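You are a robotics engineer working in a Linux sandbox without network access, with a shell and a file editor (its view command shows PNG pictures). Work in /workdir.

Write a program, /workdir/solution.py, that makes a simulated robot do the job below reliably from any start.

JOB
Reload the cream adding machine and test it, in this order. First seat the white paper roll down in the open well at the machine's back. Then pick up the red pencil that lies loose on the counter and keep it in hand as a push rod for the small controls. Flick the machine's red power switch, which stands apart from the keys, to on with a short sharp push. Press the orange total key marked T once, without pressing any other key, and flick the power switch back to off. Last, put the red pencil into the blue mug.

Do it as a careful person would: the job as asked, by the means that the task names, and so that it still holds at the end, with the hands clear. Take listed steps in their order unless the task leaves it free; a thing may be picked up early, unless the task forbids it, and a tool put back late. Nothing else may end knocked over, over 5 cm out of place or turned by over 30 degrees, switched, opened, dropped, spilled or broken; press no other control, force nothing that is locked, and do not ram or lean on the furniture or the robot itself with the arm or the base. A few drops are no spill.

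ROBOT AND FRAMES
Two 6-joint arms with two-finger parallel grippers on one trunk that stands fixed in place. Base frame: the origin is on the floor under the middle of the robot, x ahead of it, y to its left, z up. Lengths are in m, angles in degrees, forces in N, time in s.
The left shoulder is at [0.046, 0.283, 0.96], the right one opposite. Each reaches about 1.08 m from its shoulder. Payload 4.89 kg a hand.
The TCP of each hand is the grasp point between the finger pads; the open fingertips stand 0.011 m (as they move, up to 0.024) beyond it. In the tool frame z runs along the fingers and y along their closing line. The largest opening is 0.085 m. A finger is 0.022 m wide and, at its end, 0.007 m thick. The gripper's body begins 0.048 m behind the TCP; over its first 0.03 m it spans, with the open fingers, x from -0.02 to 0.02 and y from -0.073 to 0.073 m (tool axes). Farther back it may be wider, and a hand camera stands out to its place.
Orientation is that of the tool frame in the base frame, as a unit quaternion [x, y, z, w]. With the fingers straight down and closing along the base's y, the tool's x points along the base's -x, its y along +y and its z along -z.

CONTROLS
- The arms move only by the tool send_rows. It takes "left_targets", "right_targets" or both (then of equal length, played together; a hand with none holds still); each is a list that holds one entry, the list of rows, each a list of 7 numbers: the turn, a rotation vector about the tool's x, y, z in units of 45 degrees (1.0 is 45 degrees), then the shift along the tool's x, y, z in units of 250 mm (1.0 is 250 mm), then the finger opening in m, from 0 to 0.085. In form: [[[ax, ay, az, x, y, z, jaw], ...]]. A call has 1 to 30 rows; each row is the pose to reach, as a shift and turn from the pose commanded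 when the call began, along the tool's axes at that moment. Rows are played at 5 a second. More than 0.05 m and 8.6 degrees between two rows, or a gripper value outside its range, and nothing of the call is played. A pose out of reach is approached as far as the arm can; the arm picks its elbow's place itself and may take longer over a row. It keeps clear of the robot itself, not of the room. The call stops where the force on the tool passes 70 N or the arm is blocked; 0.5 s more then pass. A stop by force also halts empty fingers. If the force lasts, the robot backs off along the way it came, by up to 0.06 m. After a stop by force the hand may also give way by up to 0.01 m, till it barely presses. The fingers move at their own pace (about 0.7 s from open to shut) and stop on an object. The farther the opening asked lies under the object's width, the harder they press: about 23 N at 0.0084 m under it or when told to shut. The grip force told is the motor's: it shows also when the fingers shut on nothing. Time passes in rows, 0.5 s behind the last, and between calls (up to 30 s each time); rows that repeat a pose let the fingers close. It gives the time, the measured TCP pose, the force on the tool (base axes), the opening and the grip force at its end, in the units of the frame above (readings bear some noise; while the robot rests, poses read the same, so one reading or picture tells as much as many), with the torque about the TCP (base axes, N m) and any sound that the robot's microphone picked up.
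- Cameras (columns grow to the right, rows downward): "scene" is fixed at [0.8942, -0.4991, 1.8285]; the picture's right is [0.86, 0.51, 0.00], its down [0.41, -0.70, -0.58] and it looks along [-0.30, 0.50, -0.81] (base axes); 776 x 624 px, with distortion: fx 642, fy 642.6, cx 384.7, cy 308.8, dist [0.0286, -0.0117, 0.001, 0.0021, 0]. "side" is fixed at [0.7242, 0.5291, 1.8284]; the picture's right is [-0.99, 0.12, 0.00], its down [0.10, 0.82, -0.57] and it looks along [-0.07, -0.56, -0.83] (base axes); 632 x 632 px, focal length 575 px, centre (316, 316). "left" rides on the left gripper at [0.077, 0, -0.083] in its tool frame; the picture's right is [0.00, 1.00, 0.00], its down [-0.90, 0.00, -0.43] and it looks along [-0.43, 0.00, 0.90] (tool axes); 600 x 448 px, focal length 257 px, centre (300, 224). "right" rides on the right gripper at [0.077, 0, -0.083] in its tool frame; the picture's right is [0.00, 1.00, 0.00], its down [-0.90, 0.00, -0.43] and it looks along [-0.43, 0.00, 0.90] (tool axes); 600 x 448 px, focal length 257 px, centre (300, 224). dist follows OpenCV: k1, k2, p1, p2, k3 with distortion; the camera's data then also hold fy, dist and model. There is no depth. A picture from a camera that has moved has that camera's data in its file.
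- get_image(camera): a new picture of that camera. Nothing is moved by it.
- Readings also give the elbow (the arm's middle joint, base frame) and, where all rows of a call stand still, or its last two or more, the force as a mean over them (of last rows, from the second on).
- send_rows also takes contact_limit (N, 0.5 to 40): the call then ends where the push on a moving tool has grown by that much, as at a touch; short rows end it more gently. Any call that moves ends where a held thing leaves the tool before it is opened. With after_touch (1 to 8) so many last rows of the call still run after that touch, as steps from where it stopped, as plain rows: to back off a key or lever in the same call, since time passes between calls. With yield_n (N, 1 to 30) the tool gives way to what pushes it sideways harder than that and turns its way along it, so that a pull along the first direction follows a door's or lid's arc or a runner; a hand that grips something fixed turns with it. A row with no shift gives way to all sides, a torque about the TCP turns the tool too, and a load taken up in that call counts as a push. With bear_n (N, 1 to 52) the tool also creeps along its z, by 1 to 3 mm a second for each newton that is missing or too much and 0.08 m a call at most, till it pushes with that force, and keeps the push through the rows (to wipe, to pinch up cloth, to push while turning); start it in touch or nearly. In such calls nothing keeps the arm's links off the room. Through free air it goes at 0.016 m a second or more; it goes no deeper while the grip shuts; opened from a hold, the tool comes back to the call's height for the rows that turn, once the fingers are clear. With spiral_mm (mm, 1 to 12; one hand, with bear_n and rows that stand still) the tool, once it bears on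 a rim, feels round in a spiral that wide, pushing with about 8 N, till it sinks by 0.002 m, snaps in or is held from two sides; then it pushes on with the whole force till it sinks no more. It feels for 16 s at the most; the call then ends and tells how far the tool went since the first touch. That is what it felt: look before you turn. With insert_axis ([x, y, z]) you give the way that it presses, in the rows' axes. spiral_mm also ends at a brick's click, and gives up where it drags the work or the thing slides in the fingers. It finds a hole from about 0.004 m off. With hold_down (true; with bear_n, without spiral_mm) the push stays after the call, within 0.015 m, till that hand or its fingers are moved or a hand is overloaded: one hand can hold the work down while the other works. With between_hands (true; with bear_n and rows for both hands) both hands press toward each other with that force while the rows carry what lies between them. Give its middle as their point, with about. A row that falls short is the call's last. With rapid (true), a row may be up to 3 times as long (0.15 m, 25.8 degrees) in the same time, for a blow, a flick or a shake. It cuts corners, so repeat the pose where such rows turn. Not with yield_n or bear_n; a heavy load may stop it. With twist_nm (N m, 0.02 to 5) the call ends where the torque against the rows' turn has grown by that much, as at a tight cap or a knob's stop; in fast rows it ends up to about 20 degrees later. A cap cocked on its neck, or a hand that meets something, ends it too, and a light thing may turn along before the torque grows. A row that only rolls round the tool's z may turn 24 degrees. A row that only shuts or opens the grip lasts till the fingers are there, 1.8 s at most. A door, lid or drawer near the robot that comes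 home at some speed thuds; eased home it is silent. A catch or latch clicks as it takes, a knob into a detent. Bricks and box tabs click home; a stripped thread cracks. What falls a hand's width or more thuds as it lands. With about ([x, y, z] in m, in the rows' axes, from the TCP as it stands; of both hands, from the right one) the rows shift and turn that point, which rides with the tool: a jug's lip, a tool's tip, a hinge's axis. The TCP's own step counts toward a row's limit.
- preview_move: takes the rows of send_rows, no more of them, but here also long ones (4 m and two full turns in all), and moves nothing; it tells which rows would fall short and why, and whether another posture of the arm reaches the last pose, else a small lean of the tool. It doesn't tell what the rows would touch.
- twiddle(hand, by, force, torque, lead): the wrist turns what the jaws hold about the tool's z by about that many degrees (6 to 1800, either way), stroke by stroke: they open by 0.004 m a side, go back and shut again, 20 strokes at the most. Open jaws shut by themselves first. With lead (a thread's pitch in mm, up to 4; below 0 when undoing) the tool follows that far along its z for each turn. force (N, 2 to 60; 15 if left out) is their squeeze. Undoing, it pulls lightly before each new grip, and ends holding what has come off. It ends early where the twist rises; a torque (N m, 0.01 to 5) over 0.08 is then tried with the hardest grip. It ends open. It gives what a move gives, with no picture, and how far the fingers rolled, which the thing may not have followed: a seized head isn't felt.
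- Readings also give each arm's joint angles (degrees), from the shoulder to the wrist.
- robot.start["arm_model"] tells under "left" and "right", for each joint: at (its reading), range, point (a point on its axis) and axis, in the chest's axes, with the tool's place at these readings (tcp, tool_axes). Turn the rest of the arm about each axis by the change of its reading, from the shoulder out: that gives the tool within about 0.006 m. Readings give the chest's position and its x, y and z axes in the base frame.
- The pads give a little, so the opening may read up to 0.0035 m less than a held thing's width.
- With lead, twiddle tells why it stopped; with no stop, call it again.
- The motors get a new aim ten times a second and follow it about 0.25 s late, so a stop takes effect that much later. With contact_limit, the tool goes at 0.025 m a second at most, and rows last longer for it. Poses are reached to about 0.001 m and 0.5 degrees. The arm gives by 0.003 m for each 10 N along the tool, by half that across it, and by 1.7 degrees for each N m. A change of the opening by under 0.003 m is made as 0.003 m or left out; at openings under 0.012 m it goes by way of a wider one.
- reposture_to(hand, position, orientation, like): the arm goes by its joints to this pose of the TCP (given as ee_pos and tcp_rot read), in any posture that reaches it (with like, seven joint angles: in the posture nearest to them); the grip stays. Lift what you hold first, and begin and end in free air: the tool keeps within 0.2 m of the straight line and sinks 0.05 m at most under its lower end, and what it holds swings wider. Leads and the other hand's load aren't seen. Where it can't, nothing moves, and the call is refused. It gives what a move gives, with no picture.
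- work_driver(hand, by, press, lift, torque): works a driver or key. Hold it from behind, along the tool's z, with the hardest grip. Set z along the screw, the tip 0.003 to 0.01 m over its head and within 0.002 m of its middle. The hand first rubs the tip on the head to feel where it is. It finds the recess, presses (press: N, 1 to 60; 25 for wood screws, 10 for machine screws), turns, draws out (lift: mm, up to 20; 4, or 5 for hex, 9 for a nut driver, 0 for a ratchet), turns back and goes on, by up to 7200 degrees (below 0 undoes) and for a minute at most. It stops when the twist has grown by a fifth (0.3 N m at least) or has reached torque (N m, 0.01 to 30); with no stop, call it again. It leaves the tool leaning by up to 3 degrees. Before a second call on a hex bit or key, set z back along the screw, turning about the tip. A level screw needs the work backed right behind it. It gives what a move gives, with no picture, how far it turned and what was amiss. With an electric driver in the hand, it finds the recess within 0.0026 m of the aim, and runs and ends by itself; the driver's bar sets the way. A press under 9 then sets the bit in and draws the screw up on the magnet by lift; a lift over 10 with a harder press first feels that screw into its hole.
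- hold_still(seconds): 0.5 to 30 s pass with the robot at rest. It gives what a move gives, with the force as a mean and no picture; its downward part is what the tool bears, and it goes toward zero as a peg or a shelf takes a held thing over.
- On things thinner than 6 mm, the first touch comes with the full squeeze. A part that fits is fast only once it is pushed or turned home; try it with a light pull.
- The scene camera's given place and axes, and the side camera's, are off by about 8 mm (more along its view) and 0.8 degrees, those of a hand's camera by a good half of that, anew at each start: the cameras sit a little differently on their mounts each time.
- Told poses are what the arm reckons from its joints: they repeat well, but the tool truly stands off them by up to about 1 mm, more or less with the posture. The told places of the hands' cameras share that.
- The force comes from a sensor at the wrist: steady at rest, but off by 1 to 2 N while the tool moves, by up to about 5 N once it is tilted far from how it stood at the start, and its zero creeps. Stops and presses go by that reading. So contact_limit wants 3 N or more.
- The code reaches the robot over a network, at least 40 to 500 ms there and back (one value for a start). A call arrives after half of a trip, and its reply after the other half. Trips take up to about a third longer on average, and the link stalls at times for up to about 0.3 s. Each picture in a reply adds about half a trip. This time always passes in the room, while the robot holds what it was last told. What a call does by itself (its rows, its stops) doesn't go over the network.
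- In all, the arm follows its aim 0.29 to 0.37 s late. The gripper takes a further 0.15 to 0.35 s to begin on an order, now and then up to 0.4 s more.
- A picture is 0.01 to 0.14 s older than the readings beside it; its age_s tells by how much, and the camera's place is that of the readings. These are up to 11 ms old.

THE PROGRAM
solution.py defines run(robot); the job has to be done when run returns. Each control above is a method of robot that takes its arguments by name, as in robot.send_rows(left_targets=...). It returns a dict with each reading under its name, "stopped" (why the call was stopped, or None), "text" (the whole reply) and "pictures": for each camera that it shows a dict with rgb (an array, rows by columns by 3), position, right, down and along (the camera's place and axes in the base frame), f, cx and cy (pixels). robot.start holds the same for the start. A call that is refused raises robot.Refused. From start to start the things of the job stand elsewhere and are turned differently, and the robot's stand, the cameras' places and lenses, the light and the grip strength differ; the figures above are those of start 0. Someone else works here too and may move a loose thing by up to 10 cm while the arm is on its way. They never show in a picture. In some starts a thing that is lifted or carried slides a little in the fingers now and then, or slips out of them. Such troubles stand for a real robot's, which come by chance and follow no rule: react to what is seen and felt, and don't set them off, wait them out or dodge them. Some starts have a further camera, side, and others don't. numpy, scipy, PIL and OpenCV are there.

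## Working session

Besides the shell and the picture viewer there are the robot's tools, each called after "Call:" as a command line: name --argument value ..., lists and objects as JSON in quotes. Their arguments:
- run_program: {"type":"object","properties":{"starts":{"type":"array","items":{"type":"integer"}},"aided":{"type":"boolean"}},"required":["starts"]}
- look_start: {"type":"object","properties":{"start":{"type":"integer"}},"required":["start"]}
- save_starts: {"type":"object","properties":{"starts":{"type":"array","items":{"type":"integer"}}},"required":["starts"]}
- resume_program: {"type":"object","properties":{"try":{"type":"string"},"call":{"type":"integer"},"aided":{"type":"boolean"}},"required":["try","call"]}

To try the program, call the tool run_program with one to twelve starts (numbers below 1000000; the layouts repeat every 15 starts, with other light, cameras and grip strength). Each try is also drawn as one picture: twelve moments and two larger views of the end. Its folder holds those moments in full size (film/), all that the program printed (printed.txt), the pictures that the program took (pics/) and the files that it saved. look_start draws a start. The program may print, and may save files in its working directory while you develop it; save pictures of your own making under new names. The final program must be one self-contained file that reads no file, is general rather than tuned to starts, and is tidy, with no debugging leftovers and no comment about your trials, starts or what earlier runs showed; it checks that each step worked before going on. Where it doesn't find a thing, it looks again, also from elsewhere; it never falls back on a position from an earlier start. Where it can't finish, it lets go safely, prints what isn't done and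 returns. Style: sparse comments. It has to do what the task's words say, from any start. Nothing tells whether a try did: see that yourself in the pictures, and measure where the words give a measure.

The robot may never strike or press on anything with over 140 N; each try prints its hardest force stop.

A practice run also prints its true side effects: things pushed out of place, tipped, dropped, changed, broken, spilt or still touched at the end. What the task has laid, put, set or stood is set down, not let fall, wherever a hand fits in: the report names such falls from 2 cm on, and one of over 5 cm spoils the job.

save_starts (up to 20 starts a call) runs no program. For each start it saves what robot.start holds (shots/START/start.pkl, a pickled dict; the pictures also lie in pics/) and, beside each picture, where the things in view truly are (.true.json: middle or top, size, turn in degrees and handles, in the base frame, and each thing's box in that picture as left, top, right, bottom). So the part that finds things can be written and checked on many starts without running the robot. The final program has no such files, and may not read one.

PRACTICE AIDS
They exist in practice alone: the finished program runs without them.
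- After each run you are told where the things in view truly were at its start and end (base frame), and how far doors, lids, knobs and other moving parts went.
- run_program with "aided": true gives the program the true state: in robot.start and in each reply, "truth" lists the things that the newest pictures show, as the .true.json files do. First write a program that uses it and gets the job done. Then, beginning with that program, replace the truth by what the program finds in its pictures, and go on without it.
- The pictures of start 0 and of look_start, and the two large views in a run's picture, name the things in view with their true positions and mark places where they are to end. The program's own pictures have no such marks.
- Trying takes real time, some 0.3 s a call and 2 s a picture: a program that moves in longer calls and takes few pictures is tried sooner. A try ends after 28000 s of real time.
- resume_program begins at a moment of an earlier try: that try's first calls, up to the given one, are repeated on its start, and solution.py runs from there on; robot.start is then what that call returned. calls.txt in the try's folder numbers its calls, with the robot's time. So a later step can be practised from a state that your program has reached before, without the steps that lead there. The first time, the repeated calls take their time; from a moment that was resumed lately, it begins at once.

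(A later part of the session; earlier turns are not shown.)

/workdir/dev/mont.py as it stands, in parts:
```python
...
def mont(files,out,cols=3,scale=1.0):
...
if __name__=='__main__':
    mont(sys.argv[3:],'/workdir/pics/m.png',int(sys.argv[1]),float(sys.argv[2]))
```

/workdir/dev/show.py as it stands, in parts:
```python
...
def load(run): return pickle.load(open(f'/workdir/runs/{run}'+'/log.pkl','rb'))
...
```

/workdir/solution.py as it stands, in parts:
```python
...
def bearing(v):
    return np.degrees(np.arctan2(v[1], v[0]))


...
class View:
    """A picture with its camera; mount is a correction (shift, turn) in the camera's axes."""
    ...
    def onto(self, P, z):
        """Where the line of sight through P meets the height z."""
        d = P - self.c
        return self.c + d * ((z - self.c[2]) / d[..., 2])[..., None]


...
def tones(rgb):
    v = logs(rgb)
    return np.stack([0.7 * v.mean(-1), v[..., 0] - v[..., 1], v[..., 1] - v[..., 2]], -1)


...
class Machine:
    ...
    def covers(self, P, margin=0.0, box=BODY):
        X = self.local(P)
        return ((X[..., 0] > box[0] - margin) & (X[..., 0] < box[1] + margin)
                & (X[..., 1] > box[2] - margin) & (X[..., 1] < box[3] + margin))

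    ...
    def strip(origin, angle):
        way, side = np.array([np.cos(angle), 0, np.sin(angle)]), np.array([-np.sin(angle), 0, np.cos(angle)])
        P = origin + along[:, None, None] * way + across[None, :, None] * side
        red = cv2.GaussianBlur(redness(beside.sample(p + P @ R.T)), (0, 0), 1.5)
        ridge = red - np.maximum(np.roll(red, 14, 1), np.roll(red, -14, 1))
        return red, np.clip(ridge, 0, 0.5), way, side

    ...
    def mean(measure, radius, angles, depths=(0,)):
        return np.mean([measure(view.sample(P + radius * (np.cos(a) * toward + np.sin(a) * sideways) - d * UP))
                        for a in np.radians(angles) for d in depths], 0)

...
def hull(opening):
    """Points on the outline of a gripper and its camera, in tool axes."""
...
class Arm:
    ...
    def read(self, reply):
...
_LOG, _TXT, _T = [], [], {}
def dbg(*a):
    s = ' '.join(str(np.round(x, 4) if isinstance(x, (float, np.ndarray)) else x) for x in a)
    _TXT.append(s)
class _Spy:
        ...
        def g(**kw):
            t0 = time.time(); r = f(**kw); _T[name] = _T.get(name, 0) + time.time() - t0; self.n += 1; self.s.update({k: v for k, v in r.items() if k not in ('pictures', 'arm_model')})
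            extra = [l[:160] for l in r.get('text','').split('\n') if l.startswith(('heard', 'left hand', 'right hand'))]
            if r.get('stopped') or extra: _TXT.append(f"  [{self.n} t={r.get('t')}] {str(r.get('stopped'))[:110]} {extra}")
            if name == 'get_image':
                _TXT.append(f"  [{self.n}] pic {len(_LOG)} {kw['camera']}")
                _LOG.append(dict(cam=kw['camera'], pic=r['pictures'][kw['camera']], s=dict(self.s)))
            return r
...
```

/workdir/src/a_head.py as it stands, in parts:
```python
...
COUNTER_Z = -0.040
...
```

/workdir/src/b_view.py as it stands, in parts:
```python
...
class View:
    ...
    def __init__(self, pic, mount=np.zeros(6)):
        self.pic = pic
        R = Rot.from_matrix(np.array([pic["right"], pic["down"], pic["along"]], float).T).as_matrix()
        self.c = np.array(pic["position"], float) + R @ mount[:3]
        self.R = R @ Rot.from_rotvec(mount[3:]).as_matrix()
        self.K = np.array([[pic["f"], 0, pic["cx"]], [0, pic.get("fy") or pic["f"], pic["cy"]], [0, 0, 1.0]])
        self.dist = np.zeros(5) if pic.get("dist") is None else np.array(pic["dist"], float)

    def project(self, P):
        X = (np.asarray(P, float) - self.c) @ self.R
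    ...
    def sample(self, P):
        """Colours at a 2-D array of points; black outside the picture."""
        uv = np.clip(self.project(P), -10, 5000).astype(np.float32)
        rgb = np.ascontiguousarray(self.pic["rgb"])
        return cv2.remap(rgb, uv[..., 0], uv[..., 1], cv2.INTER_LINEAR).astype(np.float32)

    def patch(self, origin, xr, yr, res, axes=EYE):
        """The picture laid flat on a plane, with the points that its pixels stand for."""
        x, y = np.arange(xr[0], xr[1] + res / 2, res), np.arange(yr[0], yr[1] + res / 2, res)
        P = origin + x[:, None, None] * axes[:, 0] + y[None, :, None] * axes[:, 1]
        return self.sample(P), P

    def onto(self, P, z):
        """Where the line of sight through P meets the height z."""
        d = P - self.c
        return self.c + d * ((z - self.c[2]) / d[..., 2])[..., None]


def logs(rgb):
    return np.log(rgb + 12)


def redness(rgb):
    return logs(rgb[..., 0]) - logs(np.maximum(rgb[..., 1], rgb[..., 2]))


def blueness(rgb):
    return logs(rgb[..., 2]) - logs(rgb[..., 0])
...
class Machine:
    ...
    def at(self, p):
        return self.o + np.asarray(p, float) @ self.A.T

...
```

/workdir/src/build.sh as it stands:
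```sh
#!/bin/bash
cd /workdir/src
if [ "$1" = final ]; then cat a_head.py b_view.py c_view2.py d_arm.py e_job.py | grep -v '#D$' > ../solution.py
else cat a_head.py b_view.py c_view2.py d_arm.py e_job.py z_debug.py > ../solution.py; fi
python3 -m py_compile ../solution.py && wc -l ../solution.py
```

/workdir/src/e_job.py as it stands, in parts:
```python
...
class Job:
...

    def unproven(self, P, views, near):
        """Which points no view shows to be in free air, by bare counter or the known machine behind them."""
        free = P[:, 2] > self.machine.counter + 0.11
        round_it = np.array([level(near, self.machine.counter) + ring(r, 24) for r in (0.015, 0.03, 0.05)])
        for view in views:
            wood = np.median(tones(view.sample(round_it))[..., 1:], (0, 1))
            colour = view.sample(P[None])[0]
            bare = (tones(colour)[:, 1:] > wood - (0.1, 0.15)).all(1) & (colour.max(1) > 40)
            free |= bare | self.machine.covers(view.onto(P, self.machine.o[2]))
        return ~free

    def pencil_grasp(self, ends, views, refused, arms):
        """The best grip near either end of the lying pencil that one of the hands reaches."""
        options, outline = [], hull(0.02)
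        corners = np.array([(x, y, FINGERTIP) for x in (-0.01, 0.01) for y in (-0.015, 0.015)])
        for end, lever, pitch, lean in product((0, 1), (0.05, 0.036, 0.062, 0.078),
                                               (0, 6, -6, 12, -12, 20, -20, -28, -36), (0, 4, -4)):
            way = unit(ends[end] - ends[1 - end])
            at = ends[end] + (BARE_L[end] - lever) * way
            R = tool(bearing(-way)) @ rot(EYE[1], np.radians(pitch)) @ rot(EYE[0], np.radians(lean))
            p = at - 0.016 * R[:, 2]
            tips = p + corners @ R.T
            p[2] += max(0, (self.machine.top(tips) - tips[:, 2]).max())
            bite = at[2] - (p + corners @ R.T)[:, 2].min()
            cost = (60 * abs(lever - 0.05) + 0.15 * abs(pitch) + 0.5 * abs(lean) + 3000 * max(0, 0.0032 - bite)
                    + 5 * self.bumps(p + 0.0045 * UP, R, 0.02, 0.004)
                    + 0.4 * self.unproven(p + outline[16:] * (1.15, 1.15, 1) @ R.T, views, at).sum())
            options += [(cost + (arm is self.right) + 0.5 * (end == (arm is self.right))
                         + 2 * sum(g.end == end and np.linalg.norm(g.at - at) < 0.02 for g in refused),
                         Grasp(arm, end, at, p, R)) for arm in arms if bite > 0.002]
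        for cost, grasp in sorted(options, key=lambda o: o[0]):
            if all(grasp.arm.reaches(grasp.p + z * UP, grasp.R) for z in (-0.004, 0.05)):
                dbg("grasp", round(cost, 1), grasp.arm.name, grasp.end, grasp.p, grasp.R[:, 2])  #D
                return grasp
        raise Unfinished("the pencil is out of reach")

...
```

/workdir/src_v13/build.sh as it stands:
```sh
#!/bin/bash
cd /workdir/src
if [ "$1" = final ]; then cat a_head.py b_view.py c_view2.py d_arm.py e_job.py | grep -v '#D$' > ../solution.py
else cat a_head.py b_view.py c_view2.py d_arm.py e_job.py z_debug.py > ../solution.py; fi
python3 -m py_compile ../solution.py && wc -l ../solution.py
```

```bash
cd /workdir; src/build.sh; cat > dev/tu.py <<'E'
import sys,re,glob,pickle,numpy as np
sys.path.insert(0,'/workdir'); import solution as S
from solution import *
num=lambda s: np.array([float(x) for x in re.findall(r'-?\d+\.?\d*(?:e-?\d+)?',s)])
class Fake:
    def __init__(s,st): s.start=st
def cases(run):
    n=int(run.split('start')[1]); st=pickle.load(open(f'/workdir/shots/{n%15}/start.pkl','rb'))
    L=pickle.load(open(run+'/log.pkl','rb')); job=Job(Fake(st)); pics=[]; fixed=[]; k=0
    for line in open(run+'/dbg.txt'):
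        if line.startswith('cal'):
            v=num(line); job.machine=Machine(v[:4]); job.left.mount=v[4:10]/1e3; job.right.mount=v[10:16]/1e3
        m=re.match(r'  \[\d+\] pic (\d+) (\w+)',line)
        if m:
            i=int(m[1]); c=m[2]
            if c in('left','right'): pics.append(View(L[i]['pic'],getattr(job,c).mount))
            else: fixed=(fixed+[View(L[i]['pic'])])[-2:]
        if line.startswith('spot mug'):
            pics=[]; v=num(line); job.mug=v[1:4] if len(v)>3 else None
        if line.startswith('offset'): pics=[]
        if line.startswith('pencil'): ends=num(line)[:6].reshape(2,3)
        if line.startswith('grasp') and pics:
            yield job,ends,list(pics),list(fixed),line.strip(); k+=1; pics=[]
            if k>2: return
if __name__=='__main__':
  for run in sorted(sum([glob.glob('/workdir/runs/'+p) for p in sys.argv[1:]],[])):
    for job,ends,pics,fixed,line in cases(run):
        S._TXT.clear()
        try: g=job.pencil_grasp(ends,pics+fixed,[],(job.left,job.right))
        except Unfinished as e: print(run[-12:],e); continue
        P=g.p+hull(0.02)[16:]*(1.15,1.15,1)@g.R.T
        print(run[-12:],len(pics),ends.mean(0).round(2),round(bearing(ends[0]-ends[1])),S._TXT[-1][:60],'unproven',job.unproven(P,pics+fixed,g.at).sum(),job.unproven(P,pics,g.at).sum())
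E
python3 - <<'E'
import re
p='/workdir/src/e_job.py'; s=open(p).read()
s=s.replace('''        """Which points no view shows to be in free air, by bare counter or the known machine behind them."""
        free = P[:, 2] > self.machine.counter + 0.11
''','''        """Which points away from the machine no view shows to be in free air, by bare counter behind them."""
        free = (P[:, 2] > self.machine.counter + 0.11) | self.machine.covers(P, 0.03)
''').replace('''            bare = (tones(colour)[:, 1:] > wood - (0.1, 0.15)).all(1) & (colour.max(1) > 40)
            free |= bare | self.machine.covers(view.onto(P, self.machine.o[2]))
''','''            free |= (tones(colour)[:, 1:] > wood - (0.1, 0.15)).all(1) & (colour.max(1) > 40)
''')
open(p,'w').write(s)
E
src/build.sh; cd dev; python3 tu.py '018_*' '019_*' '020_*' '014_*'
```

```text
1464 ../solution.py
1463 ../solution.py
/014_start10 2 [0.74 0.13 0.88] -86 grasp 0.0 left 1 [0.7371 0.1618 0.9041] [ 0. -0. -1.] unproven 0 0
/014_start10 2 [0.74 0.19 0.88] -86 grasp 7.4 left 1 [0.7398 0.2455 0.9069] [ 0.0999 -0.4628 -0. unproven 1 5
/014_start10 2 [0.74 0.19 0.89] -87 grasp 0.8 left 1 [0.7392 0.2371 0.9041] [ 0. -0. -1.] unproven 0 1
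14_start1015 2 [0.74 0.13 0.89] 94 grasp 0.5 left 0 [0.7368 0.1672 0.9046] [ 0. -0. -1.] unproven 0 0
/014_start11 2 [ 0.83 -0.01  0.88] 173 grasp 0.5 left 0 [ 0.7876 -0.0086  0.904 ] [ 0. -0. -1.] unproven 0 0
/014_start13 2 [0.67 0.13 0.88] -105 grasp 0.0 left 1 [0.6773 0.1635 0.9034] [-0. -0. -1.] unproven 0 0
/014_start16 2 [ 0.8  -0.02  0.88] 167 grasp 0.5 left 0 [ 0.7654 -0.0061  0.9036] [ 0. -0. -1.] unproven 0 0
14_start2022 2 [ 0.84 -0.07  0.88] -174 grasp 1.0 right 0 [ 0.8034 -0.071   0.904 ] [ 0.  0. -1.] unproven 0 2
s/014_start6 2 [ 0.69 -0.04  0.88] 161 grasp 0.5 left 0 [ 0.6514 -0.0228  0.9037] [ 0. -0. -1.] unproven 0 0
s/014_start8 2 [ 0.77 -0.05  0.88] 160 grasp 0.5 left 0 [ 0.7289 -0.0384  0.9036] [ 0. -0. -1.] unproven 0 0
/018_start10 2 [0.74 0.13 0.89] 94 grasp 0.5 left 0 [0.7365 0.1658 0.904 ] [ 0. -0. -1.] unproven 0 0
18_start1015 2 [0.74 0.13 0.89] 94 grasp 0.5 left 0 [0.7367 0.1673 0.9046] [ 0. -0. -1.] unproven 0 0
18_start1015 6 [ 0.75 -0.06  0.88] -94 grasp 0.7 left 1 [ 0.749  -0.0395  0.9046] [-0. -0. -1.] unproven 0 0
/018_start14 2 [ 0.88 -0.05  0.88] -174 grasp 6.5 right 1 [ 0.9095 -0.048   0.9076] [ 0.2068  0.0214 unproven 0 6
s/018_start4 2 [ 0.8  -0.01  0.88] 166 grasp 0.5 left 0 [0.7632 0.0022 0.904 ] [ 0. -0. -1.] unproven 0 0
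s/019_start0 2 [ 0.65 -0.01  0.89] 99 grasp 0.0 left 1 [ 0.6518 -0.0467  0.9053] [-0.  0. -1.] unproven 0 1
s/019_start0 2 [ 0.68 -0.01  0.89] -106 grasp 0.0 left 1 [0.6855 0.0201 0.9053] [-0. -0. -1.] unproven 0 0
/019_start12 2 [ 0.84 -0.07  0.88] -174 grasp 1.0 right 0 [ 0.8036 -0.072   0.9035] [ 0.  0. -1.] unproven 0 2
/019_start12 2 [ 0.83 -0.06  0.88] -158 grasp 0.5 left 0 [ 0.7934 -0.0742  0.9035] [ 0.  0. -1.] unproven 0 3
/019_start13 2 [0.67 0.13 0.89] -105 grasp 0.0 left 1 [0.6768 0.1632 0.9034] [-0. -0. -1.] unproven 0 0
s/019_start2 2 [ 0.69 -0.01  0.88] -101 grasp 0.0 left 1 [0.696  0.028  0.9039] [-0. -0. -1.] unproven 0 0
s/019_start3 2 [ 0.78 -0.05  0.88] -177 grasp 0.6 left 0 [ 0.7409 -0.0552  0.9043] [ 0.  0. -1.] unproven 0 0
s/019_start3 2 [ 0.79 -0.07  0.89] 138 grasp 0.5 left 0 [ 0.7581 -0.0394  0.9043] [ 0. -0. -1.] unproven 0 0
s/019_start5 2 [0.62 0.04 0.88] -98 grasp 0.0 left 1 [0.6294 0.0734 0.9031] [-0. -0. -1.] unproven 0 1
s/019_start7 2 [ 0.64 -0.01  0.88] -114 grasp 0.0 left 1 [0.6517 0.018  0.9028] [-0. -0. -1.] unproven 0 1
s/019_start9 2 [0.73 0.02 0.89] 96 grasp 0.0 left 1 [ 0.7383 -0.0128  0.9054] [-0.  0. -1.] unproven 0 0
/020_start11 2 [ 0.83 -0.01  0.88] 173 grasp 0.6 left 0 [ 0.7876 -0.0085  0.9039] [ 0. -0. -1.] unproven 0 0
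/020_start11 35 [0.92 0.05 0.95] 178 grasp 2.2 left 0 [0.8653 0.0553 0.9718] [ 0.1045 -0.0034 -0. unproven 0 0
/020_start11 5 [0.9  0.05 0.95] 156 grasp 2.1 left 0 [0.8773 0.062  0.9528] [ 0.0958 -0.0418 -0. unproven 0 0
/020_start14 the pencil is out of reach
/020_start14 5 [ 0.96 -0.08  0.89] -175 grasp 2.7 right 0 [ 0.9045 -0.0831  0.9066] [ 0.1041  0.0092 unproven 0 0
/020_start14 5 [ 0.96 -0.08  0.89] -175 grasp 2.7 right 0 [ 0.9062 -0.0832  0.9066] [ 0.1041  0.0092 unproven 0 0
s/020_start2 2 [ 0.69 -0.01  0.88] 78 grasp 0.0 left 1 [ 0.6823 -0.039   0.904 ] [ 0.  0. -1.] unproven 0 1
s/020_start2 6 [0.84 0.09 0.94] 178 grasp 0.5 left 0 [0.8016 0.0923 0.945 ] [ 0. -0. -1.] unproven 0 0
s/020_start4 2 [ 0.8  -0.01  0.88] 166 grasp 0.9 left 0 [0.7628 0.0025 0.9044] [ 0. -0. -1.] unproven 0 0
s/020_start8 2 [ 0.77 -0.05  0.88] 160 grasp 0.5 left 0 [ 0.7289 -0.0383  0.9033] [ 0. -0. -1.] unproven 0 0
s/020_start8 29 [0.84 0.11 0.93] 179 grasp 0.5 left 0 [0.8036 0.1058 0.9443] [ 0. -0. -1.] unproven 0 0
s/020_start9 2 [0.73 0.02 0.89] 96 grasp 0.0 left 1 [ 0.7379 -0.0129  0.9056] [-0.  0. -1.] unproven 0 0
s/020_start9 6 [0.83 0.1  0.93] 179 grasp 0.0 left 1 [0.8641 0.099  0.9575] [-0.  0. -1.] unproven 0 0
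```

```bash
cd /workdir; python3 - <<'E'
import re
p='/workdir/src/e_job.py'; s=open(p).read()
a=s.index('    def unproven('); b=s.index('    def pencil_grasp(')
s=s[:a]+'''    def unproven(self, P, views):
        """Which points away from the machine no view shows to be in free air, by bare counter behind them."""
        free = (P[..., 2] > self.machine.counter + 0.11) | self.machine.covers(P, 0.03)
        for view in views:
            free |= view.bare(P, self.machine.at((0.03, 0, COUNTER_Z)))
        return ~free

'''+s[b:]
s=s.replace("views, at).sum())","views).sum())")
open(p,'w').write(s)
p='/workdir/src/b_view.py'; s=open(p).read()
s=s.replace('''        self.dist = np.zeros(5) if pic.get("dist") is None else np.array(pic["dist"], float)
''','''        self.dist = np.zeros(5) if pic.get("dist") is None else np.array(pic["dist"], float)
        self.wood = None
''')
s=s.replace('''        return self.c + d * ((z - self.c[2]) / d[..., 2])[..., None]
''','''        return self.c + d * ((z - self.c[2]) / d[..., 2])[..., None]

    def bare(self, P, counter):
        """Which points show the counter's wood, the warm hue that prevails round a point on it."""
        if self.wood is None:
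            im = self.patch(counter, (-0.15, 0.2), (-0.35, 0.35), 0.01)[0]
            hues = tones(im[im.max(-1) > min(40, im.max() - 1)])[:, 1:]
            self.wood = np.median(hues[hues[:, 1] >= np.median(hues[:, 1])], 0)
        colour = self.sample(P.reshape(-1, *P.shape[-2:])).reshape(P.shape)
        off = tones(colour)[..., 1:] - self.wood
        return (abs(off[..., 0] - 0.04) < 0.14) & (off[..., 1] > -0.2) & (colour.max(-1) > 40)
''')
open(p,'w').write(s)
E
sed -i 's/,g.at).sum()/).sum()/g' dev/tu.py
src/build.sh; cd dev; python3 tu.py '018_*' '019_*' '020_*' '014_*' | cut -c1-140
cat > tb.py <<'E'
from tu import *
import cv2
from mont import mont
ims=[]
for run,which in (('020_start14',1),('019_start5',0),('019_start12',0),('014_start10',1)):
    job,ends,pics,fixed,line=list(cases('/workdir/runs/'+run))[which]
    for v in (pics+fixed)[:2]+(pics+fixed)[-2:]:
        im,P=v.patch(ends.mean(0),(-.2,.2),(-.25,.25),.001)
        b=v.bare(P,job.machine.at((0.03,0,COUNTER_Z))); im=im.copy(); im[b]=im[b]*0.6+(0,90,0)
        print(v.wood.round(2),end=' ')
        ims.append(np.ascontiguousarray(im[::-1,::-1,::-1]).astype(np.uint8))
mont(ims,'/workdir/pics/m.png',4,0.8)
E
python3 tb.py
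```

```text
1471 ../solution.py
/014_start10 2 [0.74 0.13 0.88] -86 grasp 0.0 left 1 [0.7371 0.1618 0.9041] [ 0. -0. -1.] unproven 0 0
/014_start10 2 [0.74 0.19 0.88] -86 grasp 7.0 left 1 [0.7398 0.2455 0.9069] [ 0.0999 -0.4628 -0. unproven 0 5
/014_start10 2 [0.74 0.19 0.89] -87 grasp 0.8 left 1 [0.7392 0.2371 0.9041] [ 0. -0. -1.] unproven 0 1
14_start1015 2 [0.74 0.13 0.89] 94 grasp 0.5 left 0 [0.7368 0.1672 0.9046] [ 0. -0. -1.] unproven 0 0
/014_start11 2 [ 0.83 -0.01  0.88] 173 grasp 0.5 left 0 [ 0.7876 -0.0086  0.904 ] [ 0. -0. -1.] unproven 0 1
/014_start13 2 [0.67 0.13 0.88] -105 grasp 0.0 left 1 [0.6773 0.1635 0.9034] [-0. -0. -1.] unproven 0 0
/014_start16 2 [ 0.8  -0.02  0.88] 167 grasp 0.5 left 0 [ 0.7654 -0.0061  0.9036] [ 0. -0. -1.] unproven 0 0
14_start2022 2 [ 0.84 -0.07  0.88] -174 grasp 1.3 left 0 [ 0.7895 -0.0726  0.904 ] [ 0.  0. -1.] unproven 0 0
s/014_start6 2 [ 0.69 -0.04  0.88] 161 grasp 0.9 left 0 [ 0.6514 -0.0228  0.9037] [ 0. -0. -1.] unproven 1 1
s/014_start8 2 [ 0.77 -0.05  0.88] 160 grasp 0.5 left 0 [ 0.7289 -0.0384  0.9036] [ 0. -0. -1.] unproven 0 1
/018_start10 2 [0.74 0.13 0.89] 94 grasp 0.5 left 0 [0.7365 0.1658 0.904 ] [ 0. -0. -1.] unproven 0 0
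18_start1015 2 [0.74 0.13 0.89] 94 grasp 0.5 left 0 [0.7367 0.1673 0.9046] [ 0. -0. -1.] unproven 0 0
18_start1015 6 [ 0.75 -0.06  0.88] -94 grasp 0.7 left 1 [ 0.749  -0.0395  0.9046] [-0. -0. -1.] unproven 0 0
/018_start14 2 [ 0.88 -0.05  0.88] -174 grasp 8.5 right 1 [ 0.9095 -0.048   0.9076] [ 0.2068  0.0214 unproven 5 5
s/018_start4 2 [ 0.8  -0.01  0.88] 166 grasp 0.5 left 0 [0.7632 0.0022 0.904 ] [ 0. -0. -1.] unproven 0 2
s/019_start0 2 [ 0.65 -0.01  0.89] 99 grasp 0.0 left 1 [ 0.6518 -0.0467  0.9053] [-0.  0. -1.] unproven 0 5
s/019_start0 2 [ 0.68 -0.01  0.89] -106 grasp 0.0 left 1 [0.6855 0.0201 0.9053] [-0. -0. -1.] unproven 0 0
/019_start12 2 [ 0.84 -0.07  0.88] -174 grasp 1.0 right 0 [ 0.8036 -0.072   0.9035] [ 0.  0. -1.] unproven 0 1
/019_start12 2 [ 0.83 -0.06  0.88] -158 grasp 0.5 left 0 [ 0.7934 -0.0742  0.9035] [ 0.  0. -1.] unproven 0 2
/019_start13 2 [0.67 0.13 0.89] -105 grasp 0.0 left 1 [0.6768 0.1632 0.9034] [-0. -0. -1.] unproven 0 0
s/019_start2 2 [ 0.69 -0.01  0.88] -101 grasp 0.4 left 1 [0.696  0.028  0.9039] [-0. -0. -1.] unproven 1 3
s/019_start3 2 [ 0.78 -0.05  0.88] -177 grasp 0.6 left 0 [ 0.7409 -0.0552  0.9043] [ 0.  0. -1.] unproven 0 0
s/019_start3 2 [ 0.79 -0.07  0.89] 138 grasp 0.5 left 0 [ 0.7581 -0.0394  0.9043] [ 0. -0. -1.] unproven 0 1
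s/019_start5 2 [0.62 0.04 0.88] -98 grasp 2.0 left 1 [0.6315 0.0873 0.9031] [-0. -0. -1.] unproven 3 7
s/019_start7 2 [ 0.64 -0.01  0.88] -114 grasp 0.4 left 1 [0.6517 0.018  0.9028] [-0. -0. -1.] unproven 1 3
s/019_start9 2 [0.73 0.02 0.89] 96 grasp 0.0 left 1 [ 0.7383 -0.0128  0.9054] [-0.  0. -1.] unproven 0 0
/020_start11 2 [ 0.83 -0.01  0.88] 173 grasp 0.6 left 0 [ 0.7876 -0.0085  0.9039] [ 0. -0. -1.] unproven 0 1
/020_start11 35 [0.92 0.05 0.95] 178 grasp 2.2 left 0 [0.8653 0.0553 0.9718] [ 0.1045 -0.0034 -0. unproven 0 0
/020_start11 5 [0.9  0.05 0.95] 156 grasp 2.1 left 0 [0.8773 0.062  0.9528] [ 0.0958 -0.0418 -0. unproven 0 0
/020_start14 the pencil is out of reach
/020_start14 5 [ 0.96 -0.08  0.89] -175 grasp 5.9 right 0 [ 0.9287 -0.0809  0.9073] [ 0.2071  0.0183 unproven 6 7
/020_start14 5 [ 0.96 -0.08  0.89] -175 grasp 5.9 right 0 [ 0.9304 -0.081   0.9073] [ 0.2071  0.0184 unproven 6 7
s/020_start2 2 [ 0.69 -0.01  0.88] 78 grasp 0.0 left 1 [ 0.6823 -0.039   0.904 ] [ 0.  0. -1.] unproven 0 6
s/020_start2 6 [0.84 0.09 0.94] 178 grasp 0.5 left 0 [0.8016 0.0923 0.945 ] [ 0. -0. -1.] unproven 0 0
s/020_start4 2 [ 0.8  -0.01  0.88] 166 grasp 0.9 left 0 [0.7628 0.0025 0.9044] [ 0. -0. -1.] unproven 0 2
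s/020_start8 2 [ 0.77 -0.05  0.88] 160 grasp 0.5 left 0 [ 0.7289 -0.0383  0.9033] [ 0. -0. -1.] unproven 0 1
s/020_start8 29 [0.84 0.11 0.93] 179 grasp 0.5 left 0 [0.8036 0.1058 0.9443] [ 0. -0. -1.] unproven 0 0
s/020_start9 2 [0.73 0.02 0.89] 96 grasp 0.0 left 1 [ 0.7379 -0.0129  0.9056] [-0.  0. -1.] unproven 0 0
s/020_start9 6 [0.83 0.1  0.93] 179 grasp 0.0 left 1 [0.8641 0.099  0.9575] [-0.  0. -1.] unproven 0 0
[0.18 0.41] [0.18 0.41] [0.16 0.39] [0.14 0.37] [0.23 0.46] [0.23 0.46] [0.23 0.46] [0.19 0.46] [0.19 0.37] [0.19 0.38] [0.21 0.39] [0.23 0.39] [0.2  0.42] [0.2  0.42] [0.15 0.39] [0.19 0.36] 
```

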